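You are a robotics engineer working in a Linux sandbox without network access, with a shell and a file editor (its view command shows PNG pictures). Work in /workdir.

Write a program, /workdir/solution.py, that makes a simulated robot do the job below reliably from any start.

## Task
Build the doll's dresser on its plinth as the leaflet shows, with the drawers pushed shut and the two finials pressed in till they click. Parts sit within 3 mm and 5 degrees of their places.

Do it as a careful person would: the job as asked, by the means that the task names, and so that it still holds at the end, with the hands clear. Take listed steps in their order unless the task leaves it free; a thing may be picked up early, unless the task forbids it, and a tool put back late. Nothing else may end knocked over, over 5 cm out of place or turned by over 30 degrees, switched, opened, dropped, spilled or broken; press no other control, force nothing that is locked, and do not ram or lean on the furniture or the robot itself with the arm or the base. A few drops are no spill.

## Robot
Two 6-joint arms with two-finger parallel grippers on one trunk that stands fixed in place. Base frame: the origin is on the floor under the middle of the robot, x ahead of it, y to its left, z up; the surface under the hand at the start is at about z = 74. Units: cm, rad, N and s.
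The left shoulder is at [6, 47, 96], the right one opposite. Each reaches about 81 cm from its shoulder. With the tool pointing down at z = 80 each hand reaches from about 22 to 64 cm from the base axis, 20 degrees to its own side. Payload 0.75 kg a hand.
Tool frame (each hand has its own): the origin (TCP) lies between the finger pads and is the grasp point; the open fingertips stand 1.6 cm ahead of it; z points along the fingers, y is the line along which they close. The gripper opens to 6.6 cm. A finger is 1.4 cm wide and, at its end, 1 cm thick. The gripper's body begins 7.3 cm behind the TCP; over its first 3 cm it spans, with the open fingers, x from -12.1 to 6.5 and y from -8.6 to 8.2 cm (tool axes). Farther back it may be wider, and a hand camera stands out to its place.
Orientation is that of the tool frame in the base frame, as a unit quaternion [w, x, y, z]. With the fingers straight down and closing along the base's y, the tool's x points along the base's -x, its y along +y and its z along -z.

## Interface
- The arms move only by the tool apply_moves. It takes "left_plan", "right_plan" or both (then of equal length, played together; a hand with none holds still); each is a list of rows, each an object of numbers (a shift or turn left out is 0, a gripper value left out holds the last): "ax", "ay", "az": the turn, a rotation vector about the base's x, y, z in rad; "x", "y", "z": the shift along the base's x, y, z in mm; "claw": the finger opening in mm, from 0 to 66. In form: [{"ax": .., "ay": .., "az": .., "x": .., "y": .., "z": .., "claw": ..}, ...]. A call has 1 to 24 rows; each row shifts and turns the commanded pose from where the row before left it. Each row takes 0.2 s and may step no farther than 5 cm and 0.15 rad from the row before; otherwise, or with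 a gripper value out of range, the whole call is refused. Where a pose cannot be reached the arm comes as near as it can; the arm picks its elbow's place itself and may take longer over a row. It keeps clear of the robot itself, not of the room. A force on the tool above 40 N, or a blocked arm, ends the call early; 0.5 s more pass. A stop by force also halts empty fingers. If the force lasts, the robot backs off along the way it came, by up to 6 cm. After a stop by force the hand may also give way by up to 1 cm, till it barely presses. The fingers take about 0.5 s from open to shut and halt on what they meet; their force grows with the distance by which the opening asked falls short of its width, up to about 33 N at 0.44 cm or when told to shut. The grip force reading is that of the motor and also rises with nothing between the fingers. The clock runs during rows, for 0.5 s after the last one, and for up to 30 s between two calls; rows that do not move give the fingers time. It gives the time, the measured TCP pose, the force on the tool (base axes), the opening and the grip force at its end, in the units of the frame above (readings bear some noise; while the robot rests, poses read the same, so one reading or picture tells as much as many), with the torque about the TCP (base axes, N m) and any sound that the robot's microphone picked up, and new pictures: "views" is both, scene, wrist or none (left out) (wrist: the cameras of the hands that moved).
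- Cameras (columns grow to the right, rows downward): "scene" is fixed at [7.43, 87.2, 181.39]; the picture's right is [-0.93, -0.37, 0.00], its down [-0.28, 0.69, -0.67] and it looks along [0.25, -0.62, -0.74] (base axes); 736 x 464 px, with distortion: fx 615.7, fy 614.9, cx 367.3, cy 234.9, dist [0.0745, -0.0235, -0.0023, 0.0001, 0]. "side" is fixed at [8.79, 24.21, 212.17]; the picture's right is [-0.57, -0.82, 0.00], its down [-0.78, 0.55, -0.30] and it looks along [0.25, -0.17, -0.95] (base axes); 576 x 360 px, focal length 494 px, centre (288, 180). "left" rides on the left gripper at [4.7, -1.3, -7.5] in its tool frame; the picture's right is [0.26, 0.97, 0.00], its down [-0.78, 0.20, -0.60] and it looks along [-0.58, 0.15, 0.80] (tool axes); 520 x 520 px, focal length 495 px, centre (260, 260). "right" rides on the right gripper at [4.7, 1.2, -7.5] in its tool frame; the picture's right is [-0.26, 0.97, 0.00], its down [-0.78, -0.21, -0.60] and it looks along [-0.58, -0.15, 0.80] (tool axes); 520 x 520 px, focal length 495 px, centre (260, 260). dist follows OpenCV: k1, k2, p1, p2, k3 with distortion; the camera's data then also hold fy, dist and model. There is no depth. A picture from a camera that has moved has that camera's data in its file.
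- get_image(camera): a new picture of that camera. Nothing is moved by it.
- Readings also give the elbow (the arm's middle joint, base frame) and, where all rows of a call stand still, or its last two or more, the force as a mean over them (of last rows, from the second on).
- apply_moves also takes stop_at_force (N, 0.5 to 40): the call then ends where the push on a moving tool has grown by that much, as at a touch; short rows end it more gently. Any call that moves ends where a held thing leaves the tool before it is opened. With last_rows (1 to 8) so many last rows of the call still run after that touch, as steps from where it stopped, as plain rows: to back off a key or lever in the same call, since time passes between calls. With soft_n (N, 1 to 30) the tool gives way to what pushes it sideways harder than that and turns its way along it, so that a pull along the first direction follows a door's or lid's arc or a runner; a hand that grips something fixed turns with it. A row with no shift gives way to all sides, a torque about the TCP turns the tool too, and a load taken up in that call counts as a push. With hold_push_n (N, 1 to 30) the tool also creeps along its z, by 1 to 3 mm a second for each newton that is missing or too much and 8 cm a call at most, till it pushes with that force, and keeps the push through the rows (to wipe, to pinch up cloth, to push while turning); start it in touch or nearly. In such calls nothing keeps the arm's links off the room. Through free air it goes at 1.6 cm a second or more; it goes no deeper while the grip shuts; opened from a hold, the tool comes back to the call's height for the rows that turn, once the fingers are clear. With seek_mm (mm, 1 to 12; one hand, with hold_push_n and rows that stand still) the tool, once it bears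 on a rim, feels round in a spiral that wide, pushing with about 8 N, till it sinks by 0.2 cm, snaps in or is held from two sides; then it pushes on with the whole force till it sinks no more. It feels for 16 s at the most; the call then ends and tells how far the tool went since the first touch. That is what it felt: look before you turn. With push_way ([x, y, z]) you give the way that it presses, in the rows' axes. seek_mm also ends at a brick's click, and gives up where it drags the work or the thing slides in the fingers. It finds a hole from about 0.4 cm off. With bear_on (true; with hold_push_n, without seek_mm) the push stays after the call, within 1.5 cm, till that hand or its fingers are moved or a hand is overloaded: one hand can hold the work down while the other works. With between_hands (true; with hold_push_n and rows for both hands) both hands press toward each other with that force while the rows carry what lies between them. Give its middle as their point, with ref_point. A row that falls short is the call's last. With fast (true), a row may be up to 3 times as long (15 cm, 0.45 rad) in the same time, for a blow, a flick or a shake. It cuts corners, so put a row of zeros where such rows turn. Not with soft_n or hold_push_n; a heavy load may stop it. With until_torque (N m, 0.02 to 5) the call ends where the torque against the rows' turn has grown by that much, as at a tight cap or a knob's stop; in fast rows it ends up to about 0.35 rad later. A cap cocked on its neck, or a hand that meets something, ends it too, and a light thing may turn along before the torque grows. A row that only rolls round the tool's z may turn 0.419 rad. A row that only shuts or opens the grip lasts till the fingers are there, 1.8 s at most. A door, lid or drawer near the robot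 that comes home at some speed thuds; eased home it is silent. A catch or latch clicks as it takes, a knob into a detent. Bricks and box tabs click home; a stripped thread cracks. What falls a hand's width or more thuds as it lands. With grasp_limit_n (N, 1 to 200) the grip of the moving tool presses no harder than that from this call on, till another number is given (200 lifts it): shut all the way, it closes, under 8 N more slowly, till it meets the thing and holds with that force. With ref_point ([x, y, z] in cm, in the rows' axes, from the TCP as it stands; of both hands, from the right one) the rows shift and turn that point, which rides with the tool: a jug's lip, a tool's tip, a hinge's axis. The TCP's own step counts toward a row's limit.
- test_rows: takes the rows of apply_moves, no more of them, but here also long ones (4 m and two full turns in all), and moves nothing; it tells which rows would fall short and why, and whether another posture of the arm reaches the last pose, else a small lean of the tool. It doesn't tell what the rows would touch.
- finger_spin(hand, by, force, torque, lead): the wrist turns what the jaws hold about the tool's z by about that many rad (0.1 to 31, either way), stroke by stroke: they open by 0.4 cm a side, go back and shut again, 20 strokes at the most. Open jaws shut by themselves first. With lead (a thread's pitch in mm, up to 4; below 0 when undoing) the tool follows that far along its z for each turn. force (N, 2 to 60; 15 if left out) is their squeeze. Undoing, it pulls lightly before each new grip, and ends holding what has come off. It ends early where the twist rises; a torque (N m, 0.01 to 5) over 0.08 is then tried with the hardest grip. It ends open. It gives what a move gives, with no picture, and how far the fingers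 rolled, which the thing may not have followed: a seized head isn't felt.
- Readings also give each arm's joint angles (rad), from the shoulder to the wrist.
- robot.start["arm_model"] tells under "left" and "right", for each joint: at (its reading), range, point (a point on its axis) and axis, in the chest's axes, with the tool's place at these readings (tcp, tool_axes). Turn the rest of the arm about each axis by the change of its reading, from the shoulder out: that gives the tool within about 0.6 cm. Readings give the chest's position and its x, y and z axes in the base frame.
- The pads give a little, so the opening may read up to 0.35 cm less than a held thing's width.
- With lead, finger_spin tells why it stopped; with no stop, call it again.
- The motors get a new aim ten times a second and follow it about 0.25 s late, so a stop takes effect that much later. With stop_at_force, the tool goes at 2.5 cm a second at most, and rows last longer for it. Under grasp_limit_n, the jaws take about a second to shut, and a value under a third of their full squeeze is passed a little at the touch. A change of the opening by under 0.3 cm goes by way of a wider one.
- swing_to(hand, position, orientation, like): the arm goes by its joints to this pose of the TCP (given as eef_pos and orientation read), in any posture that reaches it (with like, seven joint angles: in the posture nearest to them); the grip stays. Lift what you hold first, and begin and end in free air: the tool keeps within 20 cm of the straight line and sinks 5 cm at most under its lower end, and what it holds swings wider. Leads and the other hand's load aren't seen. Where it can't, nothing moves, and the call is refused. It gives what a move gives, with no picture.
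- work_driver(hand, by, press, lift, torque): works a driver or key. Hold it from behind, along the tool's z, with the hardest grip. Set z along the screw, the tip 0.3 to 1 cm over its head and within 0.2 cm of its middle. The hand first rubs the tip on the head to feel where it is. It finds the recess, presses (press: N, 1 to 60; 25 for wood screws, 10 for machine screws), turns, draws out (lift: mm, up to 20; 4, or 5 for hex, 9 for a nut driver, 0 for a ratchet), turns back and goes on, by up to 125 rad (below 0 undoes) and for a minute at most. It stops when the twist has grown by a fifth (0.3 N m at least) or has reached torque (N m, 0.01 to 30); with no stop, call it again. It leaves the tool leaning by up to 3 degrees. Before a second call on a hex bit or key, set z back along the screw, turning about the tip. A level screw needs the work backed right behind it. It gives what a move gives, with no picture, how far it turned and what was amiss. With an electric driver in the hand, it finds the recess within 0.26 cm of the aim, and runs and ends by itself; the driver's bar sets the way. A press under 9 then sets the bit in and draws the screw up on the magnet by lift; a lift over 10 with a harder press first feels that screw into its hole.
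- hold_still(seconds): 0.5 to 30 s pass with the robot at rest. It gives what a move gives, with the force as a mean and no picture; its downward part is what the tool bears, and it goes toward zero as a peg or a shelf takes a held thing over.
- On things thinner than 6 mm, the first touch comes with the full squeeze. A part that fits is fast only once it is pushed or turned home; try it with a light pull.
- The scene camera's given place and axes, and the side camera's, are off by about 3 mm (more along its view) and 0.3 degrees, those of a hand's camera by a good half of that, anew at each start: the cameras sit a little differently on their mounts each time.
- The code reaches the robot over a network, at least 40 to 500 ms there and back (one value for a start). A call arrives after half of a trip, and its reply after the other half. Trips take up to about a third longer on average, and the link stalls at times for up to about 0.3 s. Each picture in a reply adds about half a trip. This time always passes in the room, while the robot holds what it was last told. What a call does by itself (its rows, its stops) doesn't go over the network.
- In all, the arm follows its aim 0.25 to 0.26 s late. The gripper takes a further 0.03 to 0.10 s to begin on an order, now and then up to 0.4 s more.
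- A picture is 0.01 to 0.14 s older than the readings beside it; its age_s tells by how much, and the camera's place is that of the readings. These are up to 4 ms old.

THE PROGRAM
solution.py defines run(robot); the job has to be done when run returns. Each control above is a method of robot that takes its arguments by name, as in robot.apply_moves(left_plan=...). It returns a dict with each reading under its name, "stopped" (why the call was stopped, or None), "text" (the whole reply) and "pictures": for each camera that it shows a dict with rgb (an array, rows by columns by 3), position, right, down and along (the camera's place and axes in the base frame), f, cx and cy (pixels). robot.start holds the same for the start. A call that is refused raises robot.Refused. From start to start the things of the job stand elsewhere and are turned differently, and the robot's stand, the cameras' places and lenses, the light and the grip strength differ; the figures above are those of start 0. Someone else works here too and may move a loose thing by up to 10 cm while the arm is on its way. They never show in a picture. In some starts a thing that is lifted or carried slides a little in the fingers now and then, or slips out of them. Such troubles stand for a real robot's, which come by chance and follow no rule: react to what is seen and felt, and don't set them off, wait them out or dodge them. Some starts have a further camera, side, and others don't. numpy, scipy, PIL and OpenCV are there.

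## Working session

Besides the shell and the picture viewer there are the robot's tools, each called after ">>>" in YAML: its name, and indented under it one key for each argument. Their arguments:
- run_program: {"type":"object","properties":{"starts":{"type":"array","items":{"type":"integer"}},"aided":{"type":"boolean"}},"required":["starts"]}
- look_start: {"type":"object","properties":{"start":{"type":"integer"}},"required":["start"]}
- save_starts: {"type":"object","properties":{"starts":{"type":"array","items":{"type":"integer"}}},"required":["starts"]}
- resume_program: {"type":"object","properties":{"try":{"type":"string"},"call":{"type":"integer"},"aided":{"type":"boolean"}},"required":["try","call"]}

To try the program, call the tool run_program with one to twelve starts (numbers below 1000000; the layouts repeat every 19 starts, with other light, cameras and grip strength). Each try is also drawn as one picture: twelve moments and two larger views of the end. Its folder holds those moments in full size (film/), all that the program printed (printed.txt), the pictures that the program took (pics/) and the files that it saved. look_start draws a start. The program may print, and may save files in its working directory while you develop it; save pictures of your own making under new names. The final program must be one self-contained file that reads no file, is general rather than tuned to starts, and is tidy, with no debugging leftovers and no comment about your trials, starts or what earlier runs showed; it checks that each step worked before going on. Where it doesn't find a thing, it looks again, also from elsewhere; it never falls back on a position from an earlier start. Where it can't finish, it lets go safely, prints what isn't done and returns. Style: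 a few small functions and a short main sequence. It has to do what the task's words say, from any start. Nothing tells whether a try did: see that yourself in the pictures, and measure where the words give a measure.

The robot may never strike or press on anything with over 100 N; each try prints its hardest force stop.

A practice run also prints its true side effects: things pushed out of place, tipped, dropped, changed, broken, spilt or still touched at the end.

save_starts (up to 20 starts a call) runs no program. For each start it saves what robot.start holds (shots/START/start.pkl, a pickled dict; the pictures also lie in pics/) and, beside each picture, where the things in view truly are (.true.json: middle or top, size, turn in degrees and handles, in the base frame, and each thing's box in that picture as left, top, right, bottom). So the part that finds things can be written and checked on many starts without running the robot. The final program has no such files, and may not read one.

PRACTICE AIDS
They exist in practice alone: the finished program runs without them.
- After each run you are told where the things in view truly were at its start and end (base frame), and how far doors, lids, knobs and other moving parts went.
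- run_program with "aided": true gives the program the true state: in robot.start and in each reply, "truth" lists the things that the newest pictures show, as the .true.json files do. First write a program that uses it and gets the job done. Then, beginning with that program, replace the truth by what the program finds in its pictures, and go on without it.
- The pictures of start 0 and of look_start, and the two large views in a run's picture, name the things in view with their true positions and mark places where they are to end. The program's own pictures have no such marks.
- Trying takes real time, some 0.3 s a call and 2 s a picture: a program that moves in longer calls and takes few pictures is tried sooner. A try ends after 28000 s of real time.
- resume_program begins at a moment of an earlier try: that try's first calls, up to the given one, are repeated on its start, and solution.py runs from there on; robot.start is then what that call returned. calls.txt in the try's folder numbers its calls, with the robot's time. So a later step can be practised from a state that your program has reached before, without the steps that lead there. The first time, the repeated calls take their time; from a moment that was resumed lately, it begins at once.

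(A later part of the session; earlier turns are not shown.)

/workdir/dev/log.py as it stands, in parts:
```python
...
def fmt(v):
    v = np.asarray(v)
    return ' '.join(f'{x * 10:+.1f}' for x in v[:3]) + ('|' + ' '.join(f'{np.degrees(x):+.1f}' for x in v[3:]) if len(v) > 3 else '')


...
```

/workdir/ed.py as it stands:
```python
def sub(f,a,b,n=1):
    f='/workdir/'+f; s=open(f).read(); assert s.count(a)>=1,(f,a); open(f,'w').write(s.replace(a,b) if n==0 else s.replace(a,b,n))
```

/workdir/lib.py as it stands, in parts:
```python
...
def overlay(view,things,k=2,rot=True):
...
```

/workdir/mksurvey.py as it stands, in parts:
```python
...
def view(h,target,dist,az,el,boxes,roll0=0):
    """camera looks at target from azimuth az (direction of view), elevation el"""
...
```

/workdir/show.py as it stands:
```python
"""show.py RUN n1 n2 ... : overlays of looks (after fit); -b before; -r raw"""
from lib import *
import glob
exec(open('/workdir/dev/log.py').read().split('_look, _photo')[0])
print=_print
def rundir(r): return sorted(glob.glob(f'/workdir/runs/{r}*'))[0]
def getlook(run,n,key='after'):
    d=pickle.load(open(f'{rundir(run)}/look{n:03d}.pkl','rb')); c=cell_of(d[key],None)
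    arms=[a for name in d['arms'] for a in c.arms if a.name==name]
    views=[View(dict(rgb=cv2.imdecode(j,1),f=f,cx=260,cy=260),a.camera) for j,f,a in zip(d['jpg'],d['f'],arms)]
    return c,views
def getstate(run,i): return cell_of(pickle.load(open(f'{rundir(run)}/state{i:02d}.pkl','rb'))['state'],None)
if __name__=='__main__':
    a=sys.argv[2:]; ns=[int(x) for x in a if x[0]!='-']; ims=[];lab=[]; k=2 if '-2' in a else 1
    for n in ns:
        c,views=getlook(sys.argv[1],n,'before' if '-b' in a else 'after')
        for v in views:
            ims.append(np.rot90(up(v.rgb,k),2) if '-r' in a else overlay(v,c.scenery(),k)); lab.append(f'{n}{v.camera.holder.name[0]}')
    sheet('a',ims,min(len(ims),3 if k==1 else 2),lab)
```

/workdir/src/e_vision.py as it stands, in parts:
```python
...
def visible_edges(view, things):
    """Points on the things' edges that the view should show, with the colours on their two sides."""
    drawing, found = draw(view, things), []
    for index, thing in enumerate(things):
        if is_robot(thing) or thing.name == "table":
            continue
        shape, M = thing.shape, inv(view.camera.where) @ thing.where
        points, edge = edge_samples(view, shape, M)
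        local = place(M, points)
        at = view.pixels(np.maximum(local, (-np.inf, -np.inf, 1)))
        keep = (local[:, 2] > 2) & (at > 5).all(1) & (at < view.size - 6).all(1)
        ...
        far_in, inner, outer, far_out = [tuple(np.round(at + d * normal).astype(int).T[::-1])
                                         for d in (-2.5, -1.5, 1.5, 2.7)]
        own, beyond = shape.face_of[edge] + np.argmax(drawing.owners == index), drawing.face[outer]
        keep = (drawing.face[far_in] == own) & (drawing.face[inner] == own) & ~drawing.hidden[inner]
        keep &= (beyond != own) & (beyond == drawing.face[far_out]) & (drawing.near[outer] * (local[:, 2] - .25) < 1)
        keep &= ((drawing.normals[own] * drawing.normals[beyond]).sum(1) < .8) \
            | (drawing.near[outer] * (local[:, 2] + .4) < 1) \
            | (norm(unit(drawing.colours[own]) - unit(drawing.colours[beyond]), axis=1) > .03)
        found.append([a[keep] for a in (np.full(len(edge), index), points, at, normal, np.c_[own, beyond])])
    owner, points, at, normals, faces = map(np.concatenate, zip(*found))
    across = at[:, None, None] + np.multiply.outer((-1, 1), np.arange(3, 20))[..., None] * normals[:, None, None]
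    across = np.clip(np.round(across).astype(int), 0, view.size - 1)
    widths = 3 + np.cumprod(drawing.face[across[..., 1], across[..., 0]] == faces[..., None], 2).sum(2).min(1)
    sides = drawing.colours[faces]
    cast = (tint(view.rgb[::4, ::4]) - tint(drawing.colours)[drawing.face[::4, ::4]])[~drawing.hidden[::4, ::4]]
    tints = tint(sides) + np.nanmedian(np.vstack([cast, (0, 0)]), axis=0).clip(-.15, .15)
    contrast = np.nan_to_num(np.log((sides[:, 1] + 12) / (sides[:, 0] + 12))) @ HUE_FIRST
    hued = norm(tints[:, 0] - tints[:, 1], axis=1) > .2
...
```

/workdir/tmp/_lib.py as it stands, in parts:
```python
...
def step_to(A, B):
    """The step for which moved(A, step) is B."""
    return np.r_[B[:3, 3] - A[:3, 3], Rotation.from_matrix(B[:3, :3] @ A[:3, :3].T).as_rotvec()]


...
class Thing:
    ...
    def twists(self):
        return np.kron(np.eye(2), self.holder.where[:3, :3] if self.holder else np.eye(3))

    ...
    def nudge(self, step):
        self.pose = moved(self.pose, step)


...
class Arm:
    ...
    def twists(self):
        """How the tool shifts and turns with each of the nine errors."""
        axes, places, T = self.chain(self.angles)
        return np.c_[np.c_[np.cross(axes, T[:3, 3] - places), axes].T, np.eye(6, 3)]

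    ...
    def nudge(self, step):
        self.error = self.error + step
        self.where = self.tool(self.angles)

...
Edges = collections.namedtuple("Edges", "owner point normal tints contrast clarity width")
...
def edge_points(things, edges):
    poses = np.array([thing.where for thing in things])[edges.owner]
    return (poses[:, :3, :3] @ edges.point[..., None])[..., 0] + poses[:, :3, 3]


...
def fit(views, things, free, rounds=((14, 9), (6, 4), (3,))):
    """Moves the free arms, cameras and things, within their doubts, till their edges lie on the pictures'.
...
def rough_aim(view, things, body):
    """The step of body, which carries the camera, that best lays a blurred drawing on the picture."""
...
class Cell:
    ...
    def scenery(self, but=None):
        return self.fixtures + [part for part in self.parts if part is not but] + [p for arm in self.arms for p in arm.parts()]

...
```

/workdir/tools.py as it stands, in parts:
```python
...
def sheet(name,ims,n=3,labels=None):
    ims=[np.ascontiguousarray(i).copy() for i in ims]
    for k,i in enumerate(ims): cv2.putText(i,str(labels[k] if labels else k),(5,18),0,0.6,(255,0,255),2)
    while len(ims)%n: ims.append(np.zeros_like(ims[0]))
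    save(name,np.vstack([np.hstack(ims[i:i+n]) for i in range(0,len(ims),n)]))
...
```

```bash
cd /workdir && sed -n '/STEP 3/,/STEP 6/p' runs/010_start4/log.txt | cut -c1-200 | grep -v ' move '
```

```text
[84 165s] === STEP 3 drawer shelf
[84 165s] take drawer shelf at [ -3.5 -18.2   1.1] left w4.5 at [0.  2.  0.3] z[ 0.   -0.34 -0.94] cam[ 0.   0.9 -0.3]
[89 183s]  look21 l -1.5 -0.5 -0.5|-0.1 +0.1 -0.1 all 680/820
[89 183s]      drawer shelf 201/202 at [ -3.55 -18.23   1.1 ] [-0.1  0.   0.1] changed -0.5 -0.3 +0.0|-0.1 +0.0 +0.1 true-est -0.5 +0.3 -0.0 yaw 0 tilt 0
[95 195s] fit_in drawer shelf to [-0.35  0.    4.92]
[100 208s]  look22 l -0.0 -0.1 -0.5|+0.0 -0.0 -0.2 r +1.6 -2.0 -1.1|-0.1 +0.0 -0.1 all 1258/1429
[100 208s]      drawer shelf 292/313 togo 5.68 off -56.5 -1.5 +0.4|+0.0 -1.0 -0.5 changed -1.2 -0.1 +0.3|-0.7 +0.0 +0.7 true-est +0.2 +0.3 +0.4 yaw 0 tilt 1
[106 216s]  look23 l +0.5 +0.0 +0.5|-0.0 +0.0 +0.2 r -0.0 +0.4 -0.3|+0.1 -0.1 +0.1 all 1260/1468
[106 216s]      drawer shelf 237/279 togo 4.09 off -40.5 +0.7 +0.3|+0.1 +0.1 -0.0 changed +0.0 -0.0 -0.1|+0.1 +0.0 -0.0 true-est +0.2 -0.0 -0.5 yaw 0 tilt 0
[111 223s]  look24 l -0.4 +0.2 -0.1|-0.1 +0.1 +0.0 r -0.4 +0.4 +0.0|+0.0 -0.0 +0.1 all 1077/1326 MISSED cupboard side 33/124
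[111 223s]      drawer shelf 141/157 togo 1.91 off -18.7 -0.2 -0.1|+0.3 +0.3 -0.4 changed -0.1 +0.0 +0.0|+0.1 +0.1 -0.0 true-est +0.1 +0.3 -0.2 yaw 0 tilt 0
[114 227s]  look25 l +0.2 +0.4 +0.2|+0.1 -0.2 -0.0 r -0.1 +0.2 -0.1|+0.0 +0.0 +0.0 all 1119/1413
[114 227s]      drawer shelf 79/87 togo 0.19 off -1.6 +0.1 +0.2|+0.5 +0.2 -0.4 changed -0.0 +0.0 +0.1|-0.0 +0.1 +0.0 true-est -0.1 -0.1 -0.4 yaw 0 tilt 0
[114 227s] let_go 
[117 234s] seat 
[119 234s]  look26 l -0.2 -0.2 +0.2|+0.0 +0.0 -0.1 r -0.1 +0.1 -0.1|-0.0 -0.0 +0.0 all 1559/1774
[119 234s]      drawer shelf 131/137 togo 0.15 off -1.2 +0.0 -0.3|-0.0 +0.1 -0.1 changed +0.2 +0.1 -0.5|-0.5 -0.1 +0.3 true-est -0.3 -0.2 +0.2 yaw 0 tilt 0
[119 234s] press drawer shelf 0.5
[120 240s]    MISHAP in travel no free way for the left arm
[120 240s]    MISHAP in press no free way for the left arm
[120 240s]    MISHAP in seat no free way for the left arm
[120 240s] PRINT drawer shelf: no free way for the left arm
[120 240s] recover 
[120 240s] seat 
[122 240s]  look27 l +1.5 -0.3 +2.2|-0.2 -0.3 +0.1 r -0.4 -0.3 +0.9|-0.0 +0.1 +0.2 all 1648/1836
[122 240s]      drawer shelf 167/186 togo 0.15 off -1.2 +0.1 -0.3|-0.0 -0.3 -0.0 changed -0.1 -0.1 -0.2|+0.0 -0.3 +0.0 true-est -0.2 -0.1 +0.4 yaw 0 tilt 0
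[122 240s] === STEP 4 worktop
[122 240s] take worktop at [  5.21 -18.18   1.31] left w5.8 at [0.  4.  0.1] z[ 0.   -0.5  -0.87] cam[ 0.   0.9 -0.5]
[125 255s]  look28 l -0.6 -1.1 -3.1|+0.1 +0.1 -0.5 all 634/745
[125 255s]      worktop 565/601 at [  5.3  -18.29   1.3 ] [-0.1 -0.3 -0.3] changed +0.9 -1.0 -0.1|-0.1 -0.2 -0.4 true-est -1.0 +0.9 -0.0 yaw 0 tilt 0
[131 267s] fit_in worktop to [0.  0.  8.9]
[136 280s]  look29 l -0.6 +1.4 +0.9|+0.1 +0.2 +0.2 r -0.5 +1.2 +1.9|+0.3 +0.2 -0.0 all 1553/1798
[136 280s]      worktop 835/984 togo 2.32 off -1.1 +0.6 +22.8|+0.3 +0.5 +1.2 changed -0.6 +0.4 -0.7|-0.4 -0.1 -0.6 true-est -0.1 +0.5 -0.9 yaw 1 tilt 1
[142 287s]  look30 l +0.1 -1.1 +0.1|-0.0 +0.0 +0.1 r +0.2 +0.4 +0.1|+0.1 +0.0 +0.0 all 1478/1658
[142 287s]      worktop 880/998 togo 0.18 off -0.5 +0.3 +1.4|+0.5 +0.1 -0.1 changed -0.0 +0.0 +0.0|+0.0 +0.0 +0.0 true-est -0.4 +0.4 -0.5 yaw 0 tilt 1
[145 290s]  look31 l -0.0 +0.1 +0.2|+0.0 -0.0 +0.0 r +0.1 -0.1 -0.2|+0.1 +0.0 +0.0 all 1410/1625
[145 290s]      worktop 855/981 togo 0.06 off -0.3 +1.3 +0.5|-0.0 +0.0 -0.3 changed -0.2 -0.1 -0.3|+0.1 -0.5 +0.0 true-est +0.2 +0.5 -0.7 yaw 0 tilt 0
[145 290s] let_go 
[148 296s] seat 
[150 296s]  look32 l -0.0 -0.1 -0.3|+0.1 +0.0 -0.1 r +0.1 +0.4 -0.3|+0.0 -0.0 +0.0 all 1763/1890
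[150 296s]      worktop 960/991 togo 0.03 off +0.1 +0.2 +0.2|+0.0 -0.0 -0.2 changed +0.3 -1.7 -0.3|+0.1 -0.1 +0.1 true-est -0.1 +0.2 -0.4 yaw 0 tilt 0
[150 296s] === STEP 5 back panel
[150 296s] take back panel at [ 6.8 25.5  8.5] left w0.5 at [0.  0.  6.5] z[ 0.   -0.34 -0.94] cam[ 0.  -0.9  0.3]
[153 309s]  look33 l -0.3 +1.6 +0.4|+0.3 -0.1 +0.2 all 391/504
[153 309s]      back panel 215/243 at [ 6.8 25.5  8.5] [-0.  0. -0.] changed +0.0 -0.1 -0.0|+0.0 +0.1 +0.0 true-est -0.0 +0.0 +0.0 yaw 0 tilt 0
[158 320s] fit_in back panel to [2.23 0.   9.  ]
[163 328s]  look34 l -0.6 -0.3 -1.8|+0.0 +0.3 -0.1 r +1.6 -1.8 -0.8|-0.3 +0.1 -0.1 all 1362/1555
[163 328s]      back panel 294/324 togo 10.26 off +0.6 +1.0 +102.6|+0.3 -0.0 +0.3 changed -0.2 -0.3 -0.7|+0.2 -0.3 -0.1 true-est -0.8 +0.0 -0.6 yaw 0 tilt 0
[163 328s]         mate drawer shelf [-0.35  0.    4.92] 118/139 off -1.4 +0.3 -0.6|+0.3 -0.8 -0.2 true-est -0.1 -0.3 +0.4 yaw 0 tilt 0
[167 333s]  look35 l +0.4 -0.6 +0.9|-0.1 -0.2 -0.1 r +0.5 -0.2 +0.2|+0.0 +0.0 -0.0 all 1210/1344
[167 333s]      back panel 252/283 togo 8.23 off +0.5 +0.3 +82.3|+0.4 -0.1 -0.1 changed -0.2 -0.1 -0.0|+0.2 -0.1 -0.1 true-est -0.8 +0.4 -0.4 yaw 0 tilt 0
[167 333s]         mate drawer shelf [-0.35  0.    4.92] 116/138 off -1.4 +0.3 -0.6|+0.3 -0.8 -0.2 true-est -0.1 +0.7 +0.4 yaw 0 tilt 0
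[171 340s]  look36 l -0.6 -1.1 -1.3|-0.0 +0.1 -0.0 r +0.7 -0.6 +0.0|+0.0 +0.1 -0.0 all 1172/1322
[171 340s]      back panel 205/223 togo 3.73 off +0.2 +0.2 +37.3|+0.7 +0.2 -0.4 changed -0.2 -0.1 +0.2|-0.1 -0.1 +0.3 true-est -0.1 +1.6 +0.4 yaw 0 tilt 1
[171 340s]         mate drawer shelf [-0.35  0.    4.92] 109/135 off -1.4 +0.3 -0.6|+0.3 -0.8 -0.2 true-est -1.1 +0.7 +0.4 yaw 0 tilt 0
[175 346s]  look37 l +0.0 +0.6 +0.1|+0.1 -0.0 +0.1 r +0.2 +0.2 -0.0|+0.0 +0.0 +0.0 all 1169/1289
[175 346s]      back panel 235/239 togo 0.34 off -0.0 +0.7 +3.4|-0.2 -0.4 -0.3 changed -0.0 -0.1 -0.1|+0.0 +0.1 -0.0 true-est -0.1 +0.6 +0.5 yaw 0 tilt 0
[175 346s]         mate drawer shelf [-0.35  0.    4.92] 113/138 off -1.4 -0.1 -0.6|+0.4 -0.8 -0.0 true-est -0.1 +1.1 +0.4 yaw 0 tilt 0
[178 348s]  look38 l +0.2 +0.1 +0.3|+0.0 -0.1 -0.0 r +0.2 +0.1 -0.3|-0.0 -0.0 +0.0 all 1174/1308
[178 348s]      back panel 231/237 togo -0.05 off +0.1 +0.3 -0.5|+0.2 -0.3 -0.3 changed +0.2 -0.1 -0.1|+0.1 +0.1 -0.0 true-est -0.2 +0.9 +0.3 yaw 0 tilt 0
[178 348s]         mate drawer shelf [-0.35  0.    4.92] 114/137 off -1.4 -0.0 -0.6|+0.4 -0.8 -0.0 true-est -1.1 +1.0 +0.4 yaw 0 tilt 0
[178 348s] let_go 
[181 356s] seat 
[183 356s]  look39 l +0.1 -0.4 +0.4|+0.0 -0.1 -0.1 r +0.2 -0.0 -0.4|-0.0 -0.0 -0.0 all 1283/1463
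[183 356s]      back panel 238/304 togo -0.18 off +0.6 +0.1 -1.8|+0.2 -0.2 -0.2 changed +0.5 -0.1 -1.2|+0.0 +0.1 +0.1 true-est -0.8 +1.0 +0.5 yaw 0 tilt 0
[183 356s]         mate drawer shelf [-0.35  0.    4.92] 114/138 off -1.4 +0.0 -0.6|+0.4 -0.8 -0.1 true-est -1.1 +1.0 +0.4 yaw 0 tilt 0
[183 356s] === STEP 6 red drawer
```

```bash
cd /workdir && python3 show.py 010_start0 33 35 -2 && cp tmp/a.png tmp/b.png && python3 show.py 010_start4 33 34 -2
```

```text
(no output)
```

View /workdir/tmp/b.png

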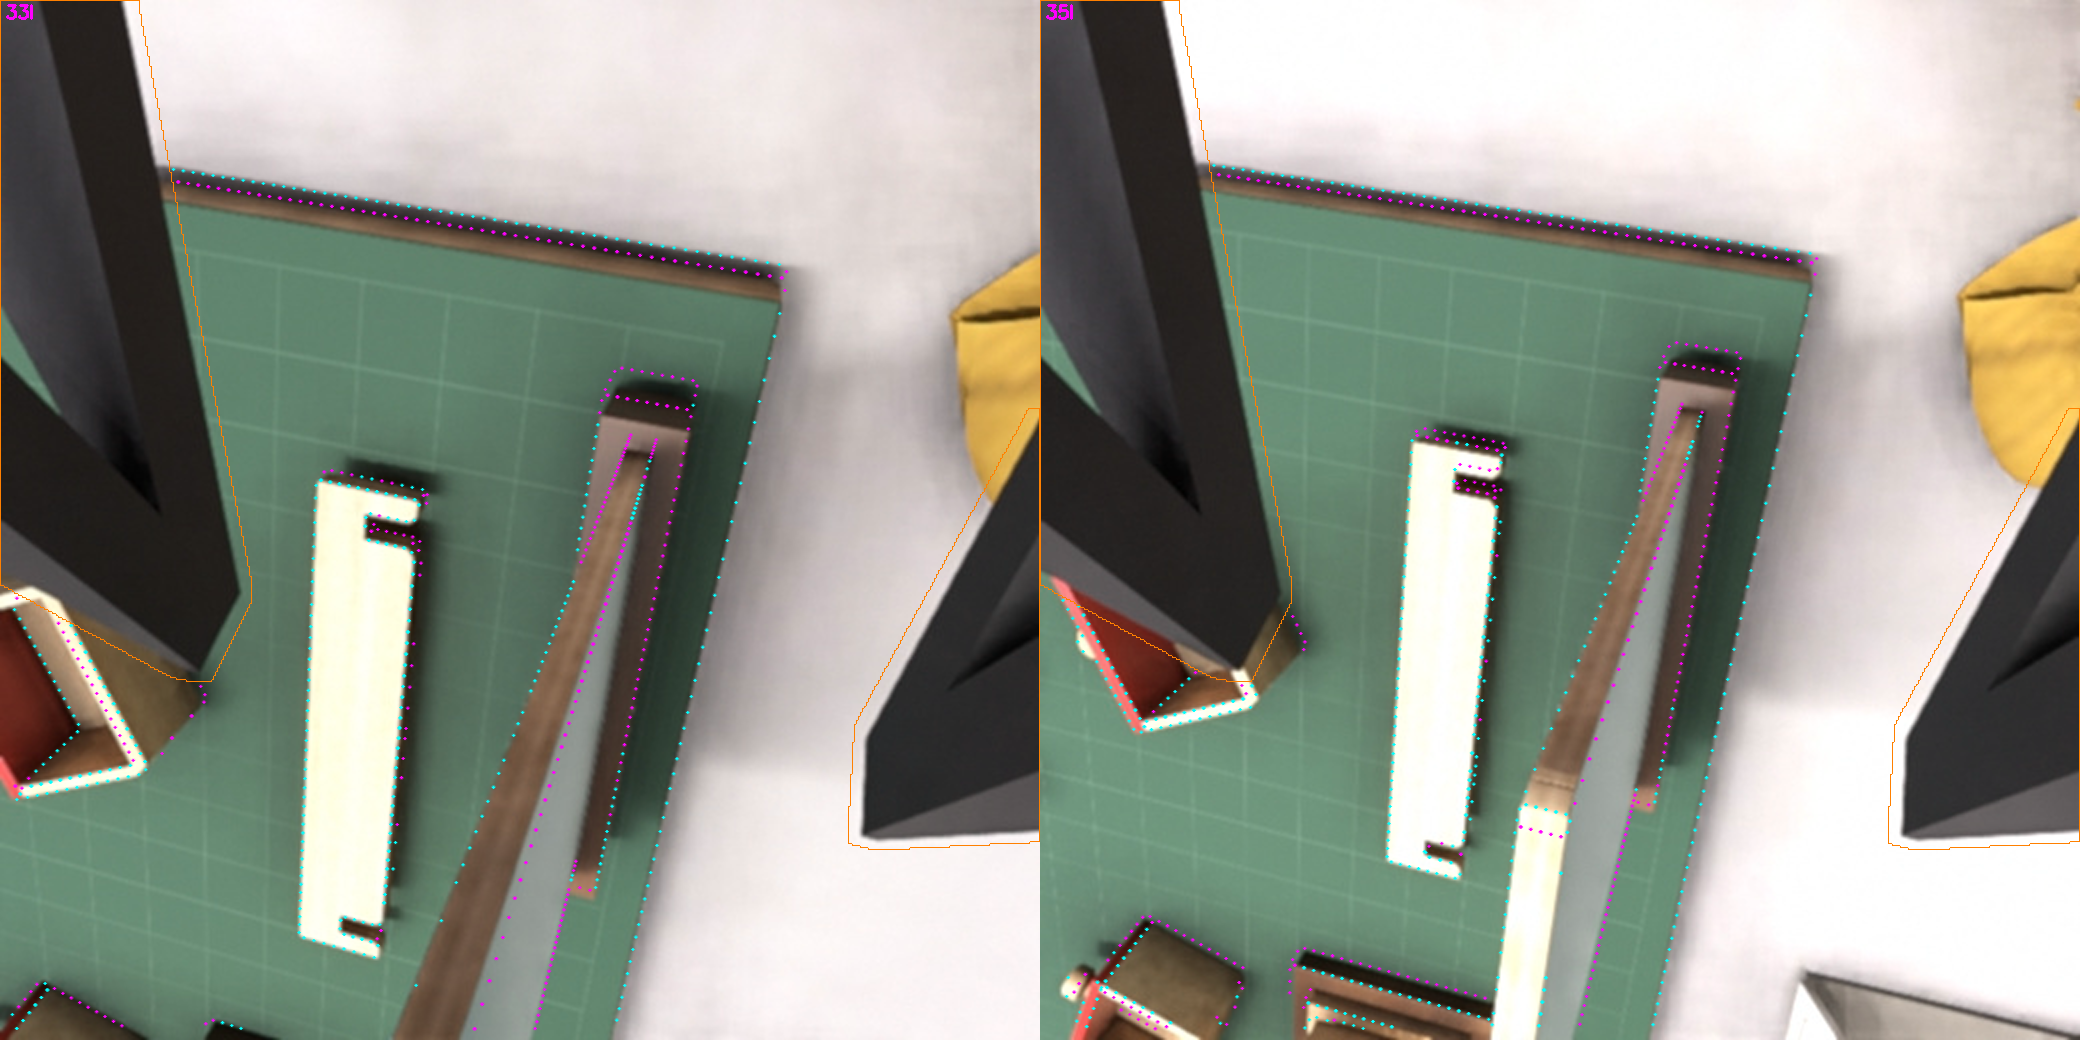

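```bash
cd /workdir && cat tmp/t13.py; cat > tmp/t16.py <<'E'
import sys; sys.path.insert(0,'/workdir')
from show import *
import lib
run,n=sys.argv[1],int(sys.argv[2])
for mul in (1,4,16):
    c,views=getlook(run,n,'before')
    arm=views[0].camera.holder; T=arm.where
    print('sd',np.sqrt(np.diag(arm.twists()@arm.doubt@arm.twists().T))*[10,10,10,57,57,57])
    arm.doubt=arm.doubt*mul
    arm.nudge(rough_aim(views[0],c.scenery(),arm)); print('rough',fmt(step_to(T,arm.where)))
    for rr in ((14,),(9,),(6,),(4,),(3,),(14,9),(6,4),(3,)):
        fit(views,c.scenery(),c.arms+c.parts,(rr,)); ev=c.parts+c.fixtures
        print(mul,rr,fmt(step_to(T,arm.where)),round(sum(p.edges_found for p in ev)),round(sum(p.edges_in_view for p in ev)))
E
python3 tmp/t16.py 010_start0 35
```

```text
import sys; sys.path.insert(0,'/workdir')
from crop import *
import lib
run,n=sys.argv[1],int(sys.argv[2])
c,views=getlook(run,n,'before'); p=([q for q in c.parts if q.holder] or [q for q in c.parts if np.array_equal(q.doubt,LET_GO)])[0]
def rep(t): print(t,fmt(p.from_home()),p.where[:3,3],[fmt(step_to(T,a.where)) for T,a in zip(T0,c.arms)],round(p.edges_found),round(p.edges_in_view))
T0=[a.where for a in c.arms]; rep('start'); ims=[]
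for v in views: v.camera.holder.nudge(rough_aim(v,c.scenery(),v.camera.holder))
rep('rough')
for r in (14,9,6,4,3):
    fit(views,c.scenery(),c.arms+c.parts,((r,),)); rep(r)
for v in views: ims.append(crop(c,v,p,3,130))
sheet('a',ims,2)
sd [3.88 4.04 5.88 0.93 1.12 0.96]
rough -1.4 +0.7 -1.4|+0.2 +0.4 -0.2
1 (14,) -1.1 +0.2 -4.1|+0.0 +0.1 -0.4 259 858
1 (9,) -1.1 +0.2 -4.6|-0.2 +0.1 -0.4 351 841
1 (6,) -1.0 -0.9 -4.0|+0.0 +0.1 -0.4 435 853
1 (4,) -1.1 -0.7 -4.3|-0.0 +0.1 -0.4 483 858
1 (3,) -1.0 -0.6 -4.4|-0.1 +0.1 -0.4 482 831
1 (14, 9) -1.1 +0.1 -4.6|-0.2 +0.1 -0.4 356 855
1 (6, 4) -1.0 -0.8 -4.1|-0.0 +0.1 -0.4 451 846
1 (3,) -1.0 -0.6 -4.3|-0.1 +0.1 -0.4 494 859
sd [3.88 4.04 5.88 0.93 1.12 0.96]
rough -1.5 +0.7 -1.4|+0.2 +0.4 -0.2
4 (14,) -0.9 +1.4 -5.8|-0.4 +0.1 -0.5 255 866
4 (9,) -1.1 +1.7 -6.5|-0.7 +0.0 -0.5 332 859
4 (6,) -0.9 -0.3 -5.0|-0.2 +0.1 -0.4 435 856
4 (4,) -0.9 -0.3 -4.9|-0.2 +0.1 -0.4 466 842
4 (3,) -1.0 -0.1 -5.3|-0.3 +0.1 -0.4 494 858
4 (14, 9) -1.0 +1.2 -6.3|-0.6 +0.1 -0.5 356 871
4 (6, 4) -1.0 -0.4 -4.7|-0.1 +0.1 -0.4 453 842
4 (3,) -0.9 -0.1 -5.1|-0.2 +0.1 -0.4 474 824
sd [3.88 4.04 5.88 0.93 1.12 0.96]
rough -1.5 +0.7 -1.4|+0.2 +0.4 -0.2
16 (14,) -0.8 +2.8 -7.4|-0.9 +0.1 -0.5 247 866
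16 (9,) -1.2 +3.4 -8.4|-1.2 -0.1 -0.5 293 845
16 (6,) -0.8 +0.8 -6.6|-0.6 +0.1 -0.5 414 844
16 (4,) -0.9 -0.0 -5.4|-0.3 +0.1 -0.4 473 857
16 (3,) -0.9 +0.2 -5.7|-0.4 +0.1 -0.4 498 868
16 (14, 9) -0.9 +1.8 -7.3|-0.8 +0.1 -0.5 353 868
16 (6, 4) -0.9 -0.1 -5.3|-0.3 +0.1 -0.4 463 840
16 (3,) -0.9 +0.1 -5.7|-0.3 +0.1 -0.4 480 846
```

```bash
cd /workdir && cat bench.py; cat > tmp/t17.py <<'E'
import sys; sys.path.insert(0,'/workdir')
from show import *
import lib
run,n=sys.argv[1],int(sys.argv[2])
ve=lib.visible_edges
def ve2(view,things):
    e=ve(view,things); P=edge_points(things,e); keep=P[:,2]>float(sys.argv[3])
    return Edges(*[a[keep] for a in e])
lib.visible_edges=ve2
for mul in (1,16):
    c,views=getlook(run,n,'before')
    arm=views[0].camera.holder; T=arm.where
    arm.doubt=arm.doubt*mul
    arm.nudge(rough_aim(views[0],c.scenery(),arm)); print('rough',fmt(step_to(T,arm.where)))
    for rr in ((14,),(9,),(6,),(4,),(3,),(14,9),(6,4),(3,)):
        fit(views,c.scenery(),c.arms+c.parts,(rr,)); ev=c.parts+c.fixtures
        print(mul,rr,fmt(step_to(T,arm.where)),round(sum(p.edges_found for p in ev)),round(sum(p.edges_in_view for p in ev)))
sheet('a',[overlay(views[0],c.scenery(),2)],1)
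E
python3 tmp/t17.py 010_start0 35 -1.5
```

```text
"""bench.py RUNGLOB [part] : replays looks, errors of the working parts against truth"""
import os; os.environ['OMP_NUM_THREADS']='1'; os.environ['OPENBLAS_NUM_THREADS']='1'
from show import *
cv2.setNumThreads(1)
NAMES={'worktop': 'dresser worktop', 'red drawer': 'red doll drawer', 'blue drawer': 'blue doll drawer'}
def one(f):
    run=f.split('/')[-2]; n=int(f[-7:-4]); d=pickle.load(open(f,'rb'))
    c,views=getlook(run,n,'before'); o=origin(int(run.split('start')[1].split('_')[0])); t0=time.time()
    c.study(views); out=[]
    for p in c.parts:
        ts=[t for t in d['truth'] if t['name']==NAMES.get(p.name,p.name)]
        if not ts or p.edges_in_view<20: continue
        t=min(ts,key=lambda t:norm(np.array(t['centre'])-o-p.where[:3,3])); e=p.where[:3,3]-(np.array(t['centre'])-o)
        if norm(e)>1.5: continue
        kind='held' if p.holder else 'letgo' if np.array_equal(p.doubt,LET_GO) else 'placed' if p.goal is not None else 'mat' if p.doubt is ON_MAT else 'holder'
        if kind in('placed','letgo') and p.name=='cupboard side' and abs(t['centre'][2]-81.4)<.01: e[2]=p.where[2,3]-4.9
        out.append((run,n,p.name,kind,e,p.edges_found,p.edges_in_view,p.seen,p.missed))
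    return out,time.time()-t0
if __name__=='__main__':
    fs=sorted(f for g in sys.argv[1].split(',') for f in glob.glob(f'/workdir/runs/{g}*/look*.pkl'))
    if len(sys.argv)>2: fs=fs[::int(sys.argv[2])]
    with multiprocessing.Pool(2) as P: res=P.map(one,fs)
    R=[r for o,_ in res for r in o]; print(len(fs),'looks',np.mean([t for _,t in res]).round(2),'s each')
    for key in sorted({(r[3],r[2]) for r in R}):
        rs=[r for r in R if (r[3],r[2])==key]; E=np.array([r[4] for r in rs])*10; q=np.array([r[5]/r[6] for r in rs])
        print(f'{key[0]:7s}{key[1]:14s}{len(rs):4d} mean',E.mean(0),'sd',E.std(0),'max',abs(E).max(0),'ratio',np.percentile(q,[0,10,50]),'missed',sum(r[8] for r in rs))
    for r in R:
        if r[3] in('held','letgo','mat') and (norm(r[4])>.17 or r[5]<.5*r[6]): print(r[:4],(r[4]*10).round(1),f'{r[5]:.0f}/{r[6]:.0f}')
rough -1.4 +0.7 -1.4|+0.2 +0.4 -0.2
1 (14,) -1.2 +3.1 -0.0|+0.4 +0.1 -0.4 387 801
1 (9,) -1.4 +3.8 +0.9|+0.2 +0.0 -0.4 462 803
1 (6,) -1.4 +3.9 +1.1|+0.2 +0.0 -0.4 489 781
1 (4,) -1.5 +4.1 +0.8|+0.1 -0.0 -0.4 565 794
1 (3,) -1.5 +4.0 +1.0|+0.2 -0.0 -0.4 570 782
1 (14, 9) -1.3 +3.8 +1.0|+0.3 +0.0 -0.4 462 782
1 (6, 4) -1.5 +3.9 +1.2|+0.2 -0.0 -0.4 570 796
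1 (3,) -1.4 +3.8 +1.4|+0.3 +0.0 -0.4 566 768
rough -1.5 +0.7 -1.4|+0.2 +0.4 -0.2
16 (14,) -0.1 +3.2 -0.4|+0.4 +0.4 -0.4 387 809
16 (9,) -0.8 +3.9 +0.6|+0.2 +0.2 -0.4 453 796
16 (6,) -0.9 +3.7 +1.4|+0.3 +0.2 -0.4 490 780
16 (4,) -1.1 +4.0 +0.8|+0.2 +0.1 -0.4 560 788
16 (3,) -1.0 +3.9 +1.1|+0.2 +0.1 -0.4 564 783
16 (14, 9) -0.8 +3.9 +0.6|+0.2 +0.2 -0.4 463 788
16 (6, 4) -1.3 +4.0 +1.0|+0.2 +0.0 -0.4 569 797
16 (3,) -1.0 +3.9 +1.0|+0.2 +0.1 -0.4 567 786
```

View /workdir/tmp/a.png

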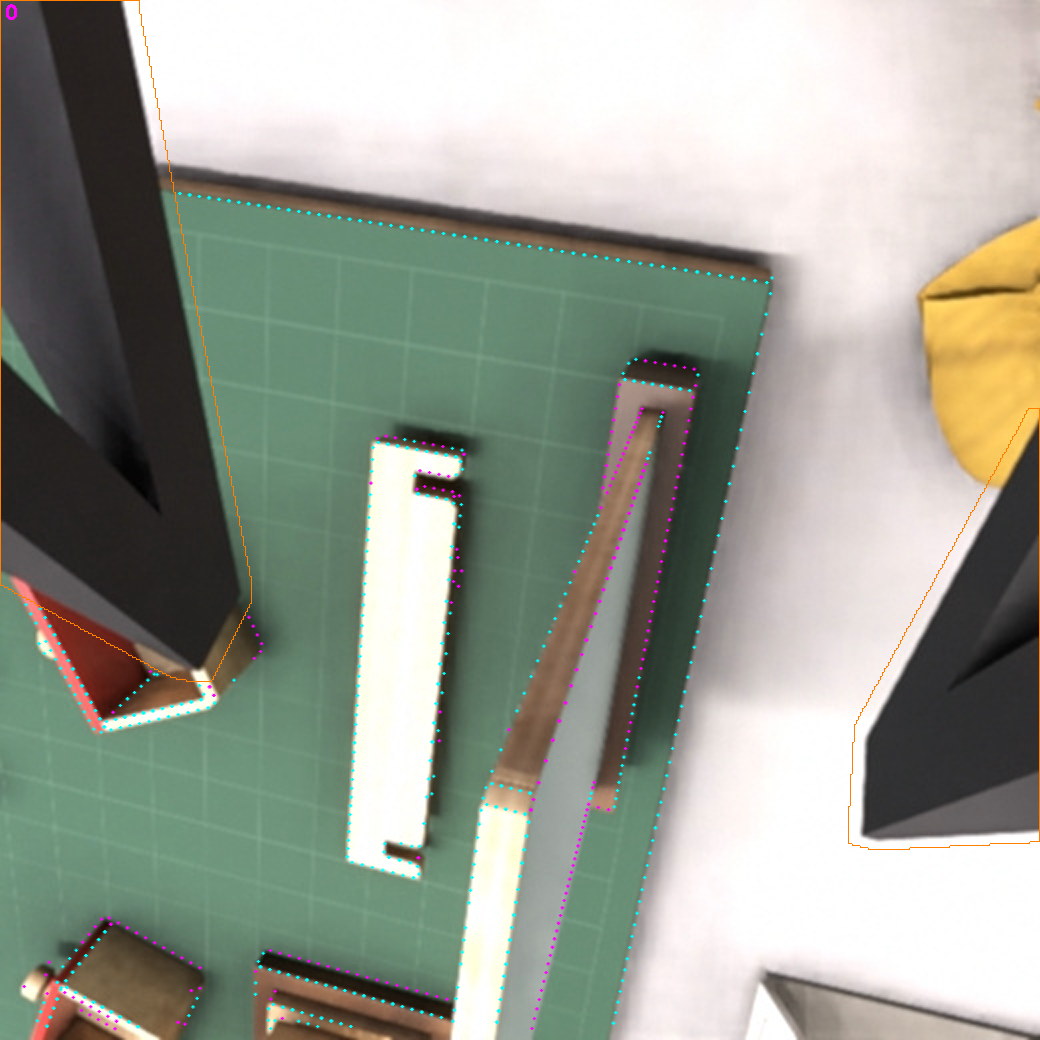

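```bash
cd /workdir && python3 bench.py 010 2 > tmp/b0.txt; python3 - <<'E'
from ed import sub
f='src/e_vision.py'
sub(f,'''        found.append([a[keep] for a in (np.full(len(edge), index), points, at, normal, np.c_[own, beyond])])
''','''        rays = np.c_[(np.transpose(far_out[::-1]) - view.centre) / view.f, np.ones(len(own))]
        keep &= ((rays - drawing.near[far_out][:, None] * local) * drawing.normals[own]).sum(1) < 1e-5
        found.append([a[keep] for a in (np.full(len(edge), index), points, at, normal, np.c_[own, beyond])])
''')
sub(f,'''    """Points on the things' edges that the view should show, with the colours on their two sides."""''','''    """Points on the things' edges that the view should show, with the colours on their two sides.
    Inside corners are left out, as shadows blur them."""''')
E
python3 bench.py 010 2 > tmp/b1.txt; cut -c1-170 tmp/b0.txt | grep -v holder; echo; cut -c1-170 tmp/b1.txt
```

```text
101 looks 0.41 s each
held   back panel       2 mean [ 0.47 -0.45 -0.02] sd [0.34 0.09 0.42] max [0.81 0.54 0.44] ratio [0.88 0.89 0.93] missed 0
held   blue drawer      4 mean [0.51 0.39 0.09] sd [0.4  0.7  0.46] max [1.17 1.56 0.58] ratio [0.7  0.72 0.76] missed 0
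held   cupboard side   23 mean [ 0.03  0.16 -0.15] sd [0.45 0.34 0.4 ] max [0.98 0.88 0.95] ratio [0.68 0.74 0.82] missed 0
held   drawer shelf    10 mean [-0.11  0.03  0.07] sd [0.32 0.49 0.31] max [0.59 1.01 0.52] ratio [0.81 0.85 0.91] missed 0
held   plate shelf      3 mean [-0.64  0.21  0.38] sd [0.26 0.61 0.53] max [0.95 0.95 0.81] ratio [0.69 0.72 0.81] missed 0
held   rack side        3 mean [-0.74  0.16  0.31] sd [0.4 0.5 0.5] max [1.06 0.69 0.76] ratio [0.7  0.7  0.71] missed 0
held   red drawer       3 mean [ 0.84 -0.45 -0.57] sd [0.88 0.4  0.35] max [1.69 0.95 1.07] ratio [0.77 0.78 0.78] missed 0
held   worktop          7 mean [-0.23 -0.02  0.4 ] sd [0.35 0.35 0.34] max [1.05 0.5  0.93] ratio [0.85 0.86 0.92] missed 0
letgo  back panel       1 mean [ 0.76 -0.96 -0.53] sd [0. 0. 0.] max [0.76 0.96 0.53] ratio [0.79 0.79 0.79] missed 0
letgo  blue drawer      3 mean [-0.36 -0.41  0.43] sd [0.62 0.04 0.11] max [1.1  0.46 0.58] ratio [0.53 0.59 0.82] missed 0
letgo  cupboard side    6 mean [ 0.13  0.07 -0.07] sd [0.31 0.27 0.13] max [0.73 0.43 0.27] ratio [0.75 0.77 0.86] missed 0
letgo  drawer shelf     2 mean [-0.1  -0.01 -0.22] sd [0.31 0.12 0.16] max [0.4  0.13 0.38] ratio [0.91 0.91 0.93] missed 0
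letgo  rack side        1 mean [-0.28  0.19  0.2 ] sd [0. 0. 0.] max [0.28 0.19 0.2 ] ratio [0.84 0.84 0.84] missed 0
letgo  red drawer       3 mean [-0.21  0.45 -0.08] sd [0.16 0.39 1.13] max [0.37 1.01 1.67] ratio [0.55 0.59 0.74] missed 0
letgo  worktop          2 mean [ 0.05 -0.01 -0.13] sd [0.15 0.33 0.06] max [0.19 0.34 0.19] ratio [0.95 0.95 0.96] missed 0
mat    back panel       1 mean [ 0.32 -2.15 -0.01] sd [0. 0. 0.] max [0.32 2.15 0.01] ratio [0.45 0.45 0.45] missed 0
mat    blue drawer     27 mean [ 0.02 -0.18  0.26] sd [0.32 0.94 0.1 ] max [1.08 2.82 0.42] ratio [0.74 0.79 0.85] missed 0
mat    red drawer      72 mean [0.33 0.29 0.31] sd [0.73 0.93 0.09] max [3.31 2.99 0.55] ratio [0.45 0.69 0.82] missed 0
placed back panel      14 mean [-0.16 -0.05  0.71] sd [0.45 0.27 0.32] max [0.79 0.93 1.  ] ratio [0.73 0.75 0.9 ] missed 0
placed blue drawer     14 mean [-0.49 -0.16  1.09] sd [0.34 0.28 0.15] max [0.91 0.72 1.46] ratio [0.58 0.62 0.85] missed 0
placed cupboard side  120 mean [ 0.08 -0.11  0.  ] sd [0.49 0.45 0.19] max [2.61 1.3  1.06] ratio [0.07 0.44 0.79] missed 5
placed drawer shelf    36 mean [ 0.31 -0.07 -0.  ] sd [0.56 0.45 0.22] max [2.06 1.12 0.42] ratio [0.38 0.53 0.8 ] missed 0
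placed rack side        6 mean [-2.09 -0.57 -0.35] sd [3.03 1.2  0.52] max [6.78 2.37 1.08] ratio [0.26 0.29 0.67] missed 2
placed red drawer      17 mean [-0.61 -0.14  1.17] sd [0.26 0.24 0.12] max [1.   0.56 1.38] ratio [0.53 0.56 0.7 ] missed 0
placed worktop         25 mean [-0.21 -0.24  0.26] sd [0.55 0.4  0.21] max [1.08 1.22 0.54] ratio [0.62 0.87 0.95] missed 0
('010_start0', 17, 'red drawer', 'mat') [1.  2.6 0.3] 32/42
('010_start0', 19, 'red drawer', 'mat') [1.  3.  0.3] 30/41
('010_start0', 33, 'red drawer', 'mat') [ 2.9 -0.5  0.3] 73/90
('010_start0', 33, 'red drawer', 'mat') [2.1 0.6 0.3] 17/27
('010_start0', 35, 'red drawer', 'mat') [ 3.3 -0.2  0.2] 66/74
('010_start0', 35, 'red drawer', 'mat') [2.3 1.4 0.2] 44/69
('010_start0', 35, 'back panel', 'mat') [ 0.3 -2.1 -0. ] 88/198
('010_start2', 20, 'red drawer', 'mat') [-0.  -2.7  0.4] 12/21
('010_start4', 23, 'red drawer', 'mat') [0.4 1.8 0.4] 30/35
('010_start4', 25, 'blue drawer', 'mat') [ 0.2 -2.8  0.3] 18/21
('010_start4', 31, 'blue drawer', 'mat') [-0.  -2.8  0.3] 28/30
('010_start4', 43, 'red drawer', 'mat') [1.5 2.  0.3] 34/40
('010_start4', 45, 'red drawer', 'mat') [ 1.7 -0.4  0.3] 22/25
('010_start4', 45, 'red drawer', 'held') [ 1.7  0.  -0.3] 177/227
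('010_start4', 57, 'blue drawer', 'held') [ 1.2  1.6 -0.6] 271/386
('010_start7', 3, 'red drawer', 'mat') [0.9 0.5 0.3] 11/24
('010_start7', 29, 'red drawer', 'mat') [-0.1  2.1  0.4] 29/30

101 looks 0.4 s each
held   back panel       2 mean [ 0.51 -0.44  0.08] sd [0.35 0.12 0.49] max [0.87 0.56 0.57] ratio [0.91 0.91 0.94] missed 0
held   blue drawer      4 mean [0.22 0.22 0.28] sd [0.1  0.48 0.27] max [0.33 0.94 0.6 ] ratio [0.7  0.71 0.75] missed 0
held   cupboard side   23 mean [ 0.05  0.18 -0.05] sd [0.45 0.35 0.32] max [1.03 0.86 0.68] ratio [0.74 0.76 0.83] missed 0
held   drawer shelf    10 mean [-0.14  0.02  0.08] sd [0.32 0.51 0.33] max [0.62 1.12 0.55] ratio [0.85 0.86 0.92] missed 0
held   plate shelf      3 mean [-0.62  0.13  0.46] sd [0.26 0.68 0.62] max [0.93 0.93 1.  ] ratio [0.72 0.73 0.8 ] missed 0
held   rack side        3 mean [-0.75  0.18  0.4 ] sd [0.38 0.44 0.57] max [1.04 0.67 0.9 ] ratio [0.76 0.76 0.76] missed 0
held   red drawer       3 mean [ 0.66 -0.45 -0.41] sd [0.69 0.56 0.36] max [1.19 1.23 0.89] ratio [0.8  0.8  0.81] missed 0
held   worktop          7 mean [-0.17 -0.04  0.42] sd [0.34 0.34 0.4 ] max [0.96 0.49 1.  ] ratio [0.86 0.87 0.92] missed 0
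holder back panel      28 mean [ 0.05  0.   -0.  ] sd [0.14 0.12 0.  ] max [0.38 0.28 0.01] ratio [0.28 0.75 0.85] missed 1
holder cornice         42 mean [ 0.19 -0.08  0.03] sd [0.38 0.17 0.03] max [0.83 0.43 0.09] ratio [0.75 0.84 0.94] missed 0
holder cupboard side   22 mean [-0.55  0.01  0.  ] sd [0.32 0.16 0.01] max [1.08 0.46 0.05] ratio [0.73 0.81 0.91] missed 0
holder drawer shelf    20 mean [ 0.08 -0.   -0.02] sd [0.52 0.15 0.03] max [0.97 0.41 0.1 ] ratio [0.86 0.9  0.98] missed 0
holder plate shelf     59 mean [ 0.13 -0.04  0.03] sd [0.19 0.21 0.03] max [0.44 0.6  0.1 ] ratio [0.8  0.91 0.97] missed 0
holder rack side       16 mean [-0.19 -0.1   0.  ] sd [0.24 0.22 0.01] max [0.89 0.49 0.02] ratio [0.63 0.7  0.89] missed 0
holder worktop         28 mean [0.07 0.15 0.01] sd [0.19 0.16 0.04] max [0.56 0.58 0.11] ratio [0.81 0.91 0.97] missed 0
letgo  back panel       1 mean [ 0.77 -0.96 -0.5 ] sd [0. 0. 0.] max [0.77 0.96 0.5 ] ratio [0.77 0.77 0.77] missed 0
letgo  blue drawer      3 mean [-0.13 -0.53  0.64] sd [0.41 0.09 0.19] max [0.48 0.62 0.88] ratio [0.36 0.45 0.82] missed 0
letgo  cupboard side    6 mean [ 0.12  0.05 -0.09] sd [0.31 0.29 0.15] max [0.71 0.44 0.29] ratio [0.75 0.76 0.86] missed 0
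letgo  drawer shelf     2 mean [-0.1   0.06 -0.23] sd [0.32 0.04 0.18] max [0.41 0.1  0.41] ratio [0.9  0.9  0.93] missed 0
letgo  rack side        1 mean [-0.3   0.18  0.32] sd [0. 0. 0.] max [0.3  0.18 0.32] ratio [0.87 0.87 0.87] missed 0
letgo  red drawer       3 mean [-0.23  0.14  0.77] sd [0.11 0.12 0.31] max [0.34 0.29 1.15] ratio [0.5  0.52 0.59] missed 0
letgo  worktop          2 mean [-0.02  0.02 -0.07] sd [0.11 0.34 0.03] max [0.12 0.36 0.1 ] ratio [0.95 0.95 0.95] missed 0
mat    back panel       1 mean [-0.9   0.12  0.01] sd [0. 0. 0.] max [0.9  0.12 0.01] ratio [0.46 0.46 0.46] missed 0
mat    blue drawer     26 mean [ 0.02 -0.15  0.27] sd [0.32 0.75 0.09] max [1.04 2.85 0.42] ratio [0.75 0.81 0.91] missed 0
mat    red drawer      60 mean [0.24 0.31 0.31] sd [0.75 0.95 0.09] max [4.72 3.17 0.57] ratio [0.42 0.75 0.85] missed 0
placed back panel      14 mean [-0.16 -0.07  0.78] sd [0.46 0.28 0.26] max [0.79 0.95 1.  ] ratio [0.74 0.75 0.9 ] missed 0
placed blue drawer      8 mean [-0.44 -0.18  1.13] sd [0.31 0.14 0.13] max [0.7  0.44 1.46] ratio [0.27 0.28 0.52] missed 1
placed cupboard side  103 mean [ 0.05 -0.07 -0.03] sd [0.48 0.45 0.19] max [2.39 1.4  1.09] ratio [0.08 0.41 0.81] missed 5
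placed drawer shelf    36 mean [ 0.31 -0.07  0.01] sd [0.51 0.45 0.21] max [2.06 1.09 0.43] ratio [0.49 0.58 0.8 ] missed 0
placed rack side        6 mean [-2.04 -0.6  -0.33] sd [3.06 1.2  0.52] max [6.78 2.45 1.1 ] ratio [0.22 0.26 0.59] missed 2
placed red drawer      10 mean [-0.71 -0.18  1.12] sd [0.27 0.29 0.12] max [1.02 0.66 1.35] ratio [0.37 0.4  0.58] missed 0
placed worktop         25 mean [-0.24 -0.22  0.25] sd [0.56 0.37 0.2 ] max [1.11 1.2  0.63] ratio [0.66 0.83 0.96] missed 0
('010_start0', 17, 'red drawer', 'mat') [1.1 2.9 0.3] 27/33
('010_start0', 19, 'red drawer', 'mat') [1.1 3.2 0.3] 28/34
('010_start0', 33, 'red drawer', 'mat') [1.3 1.8 0.2] 51/63
('010_start0', 35, 'back panel', 'mat') [-0.9  0.1  0. ] 88/191
('010_start2', 20, 'red drawer', 'mat') [-0.5 -2.4  0.4] 13/21
('010_start4', 31, 'blue drawer', 'mat') [-0.1 -2.8  0.3] 23/25
('010_start4', 35, 'red drawer', 'mat') [ 4.7 -1.2  0.2] 25/60
('010_start4', 43, 'red drawer', 'mat') [1.2 1.8 0.3] 24/30
('010_start4', 73, 'blue drawer', 'letgo') [-0.5 -0.6  0.9] 18/50
('010_start7', 29, 'red drawer', 'mat') [0.1 2.3 0.4] 31/33
```

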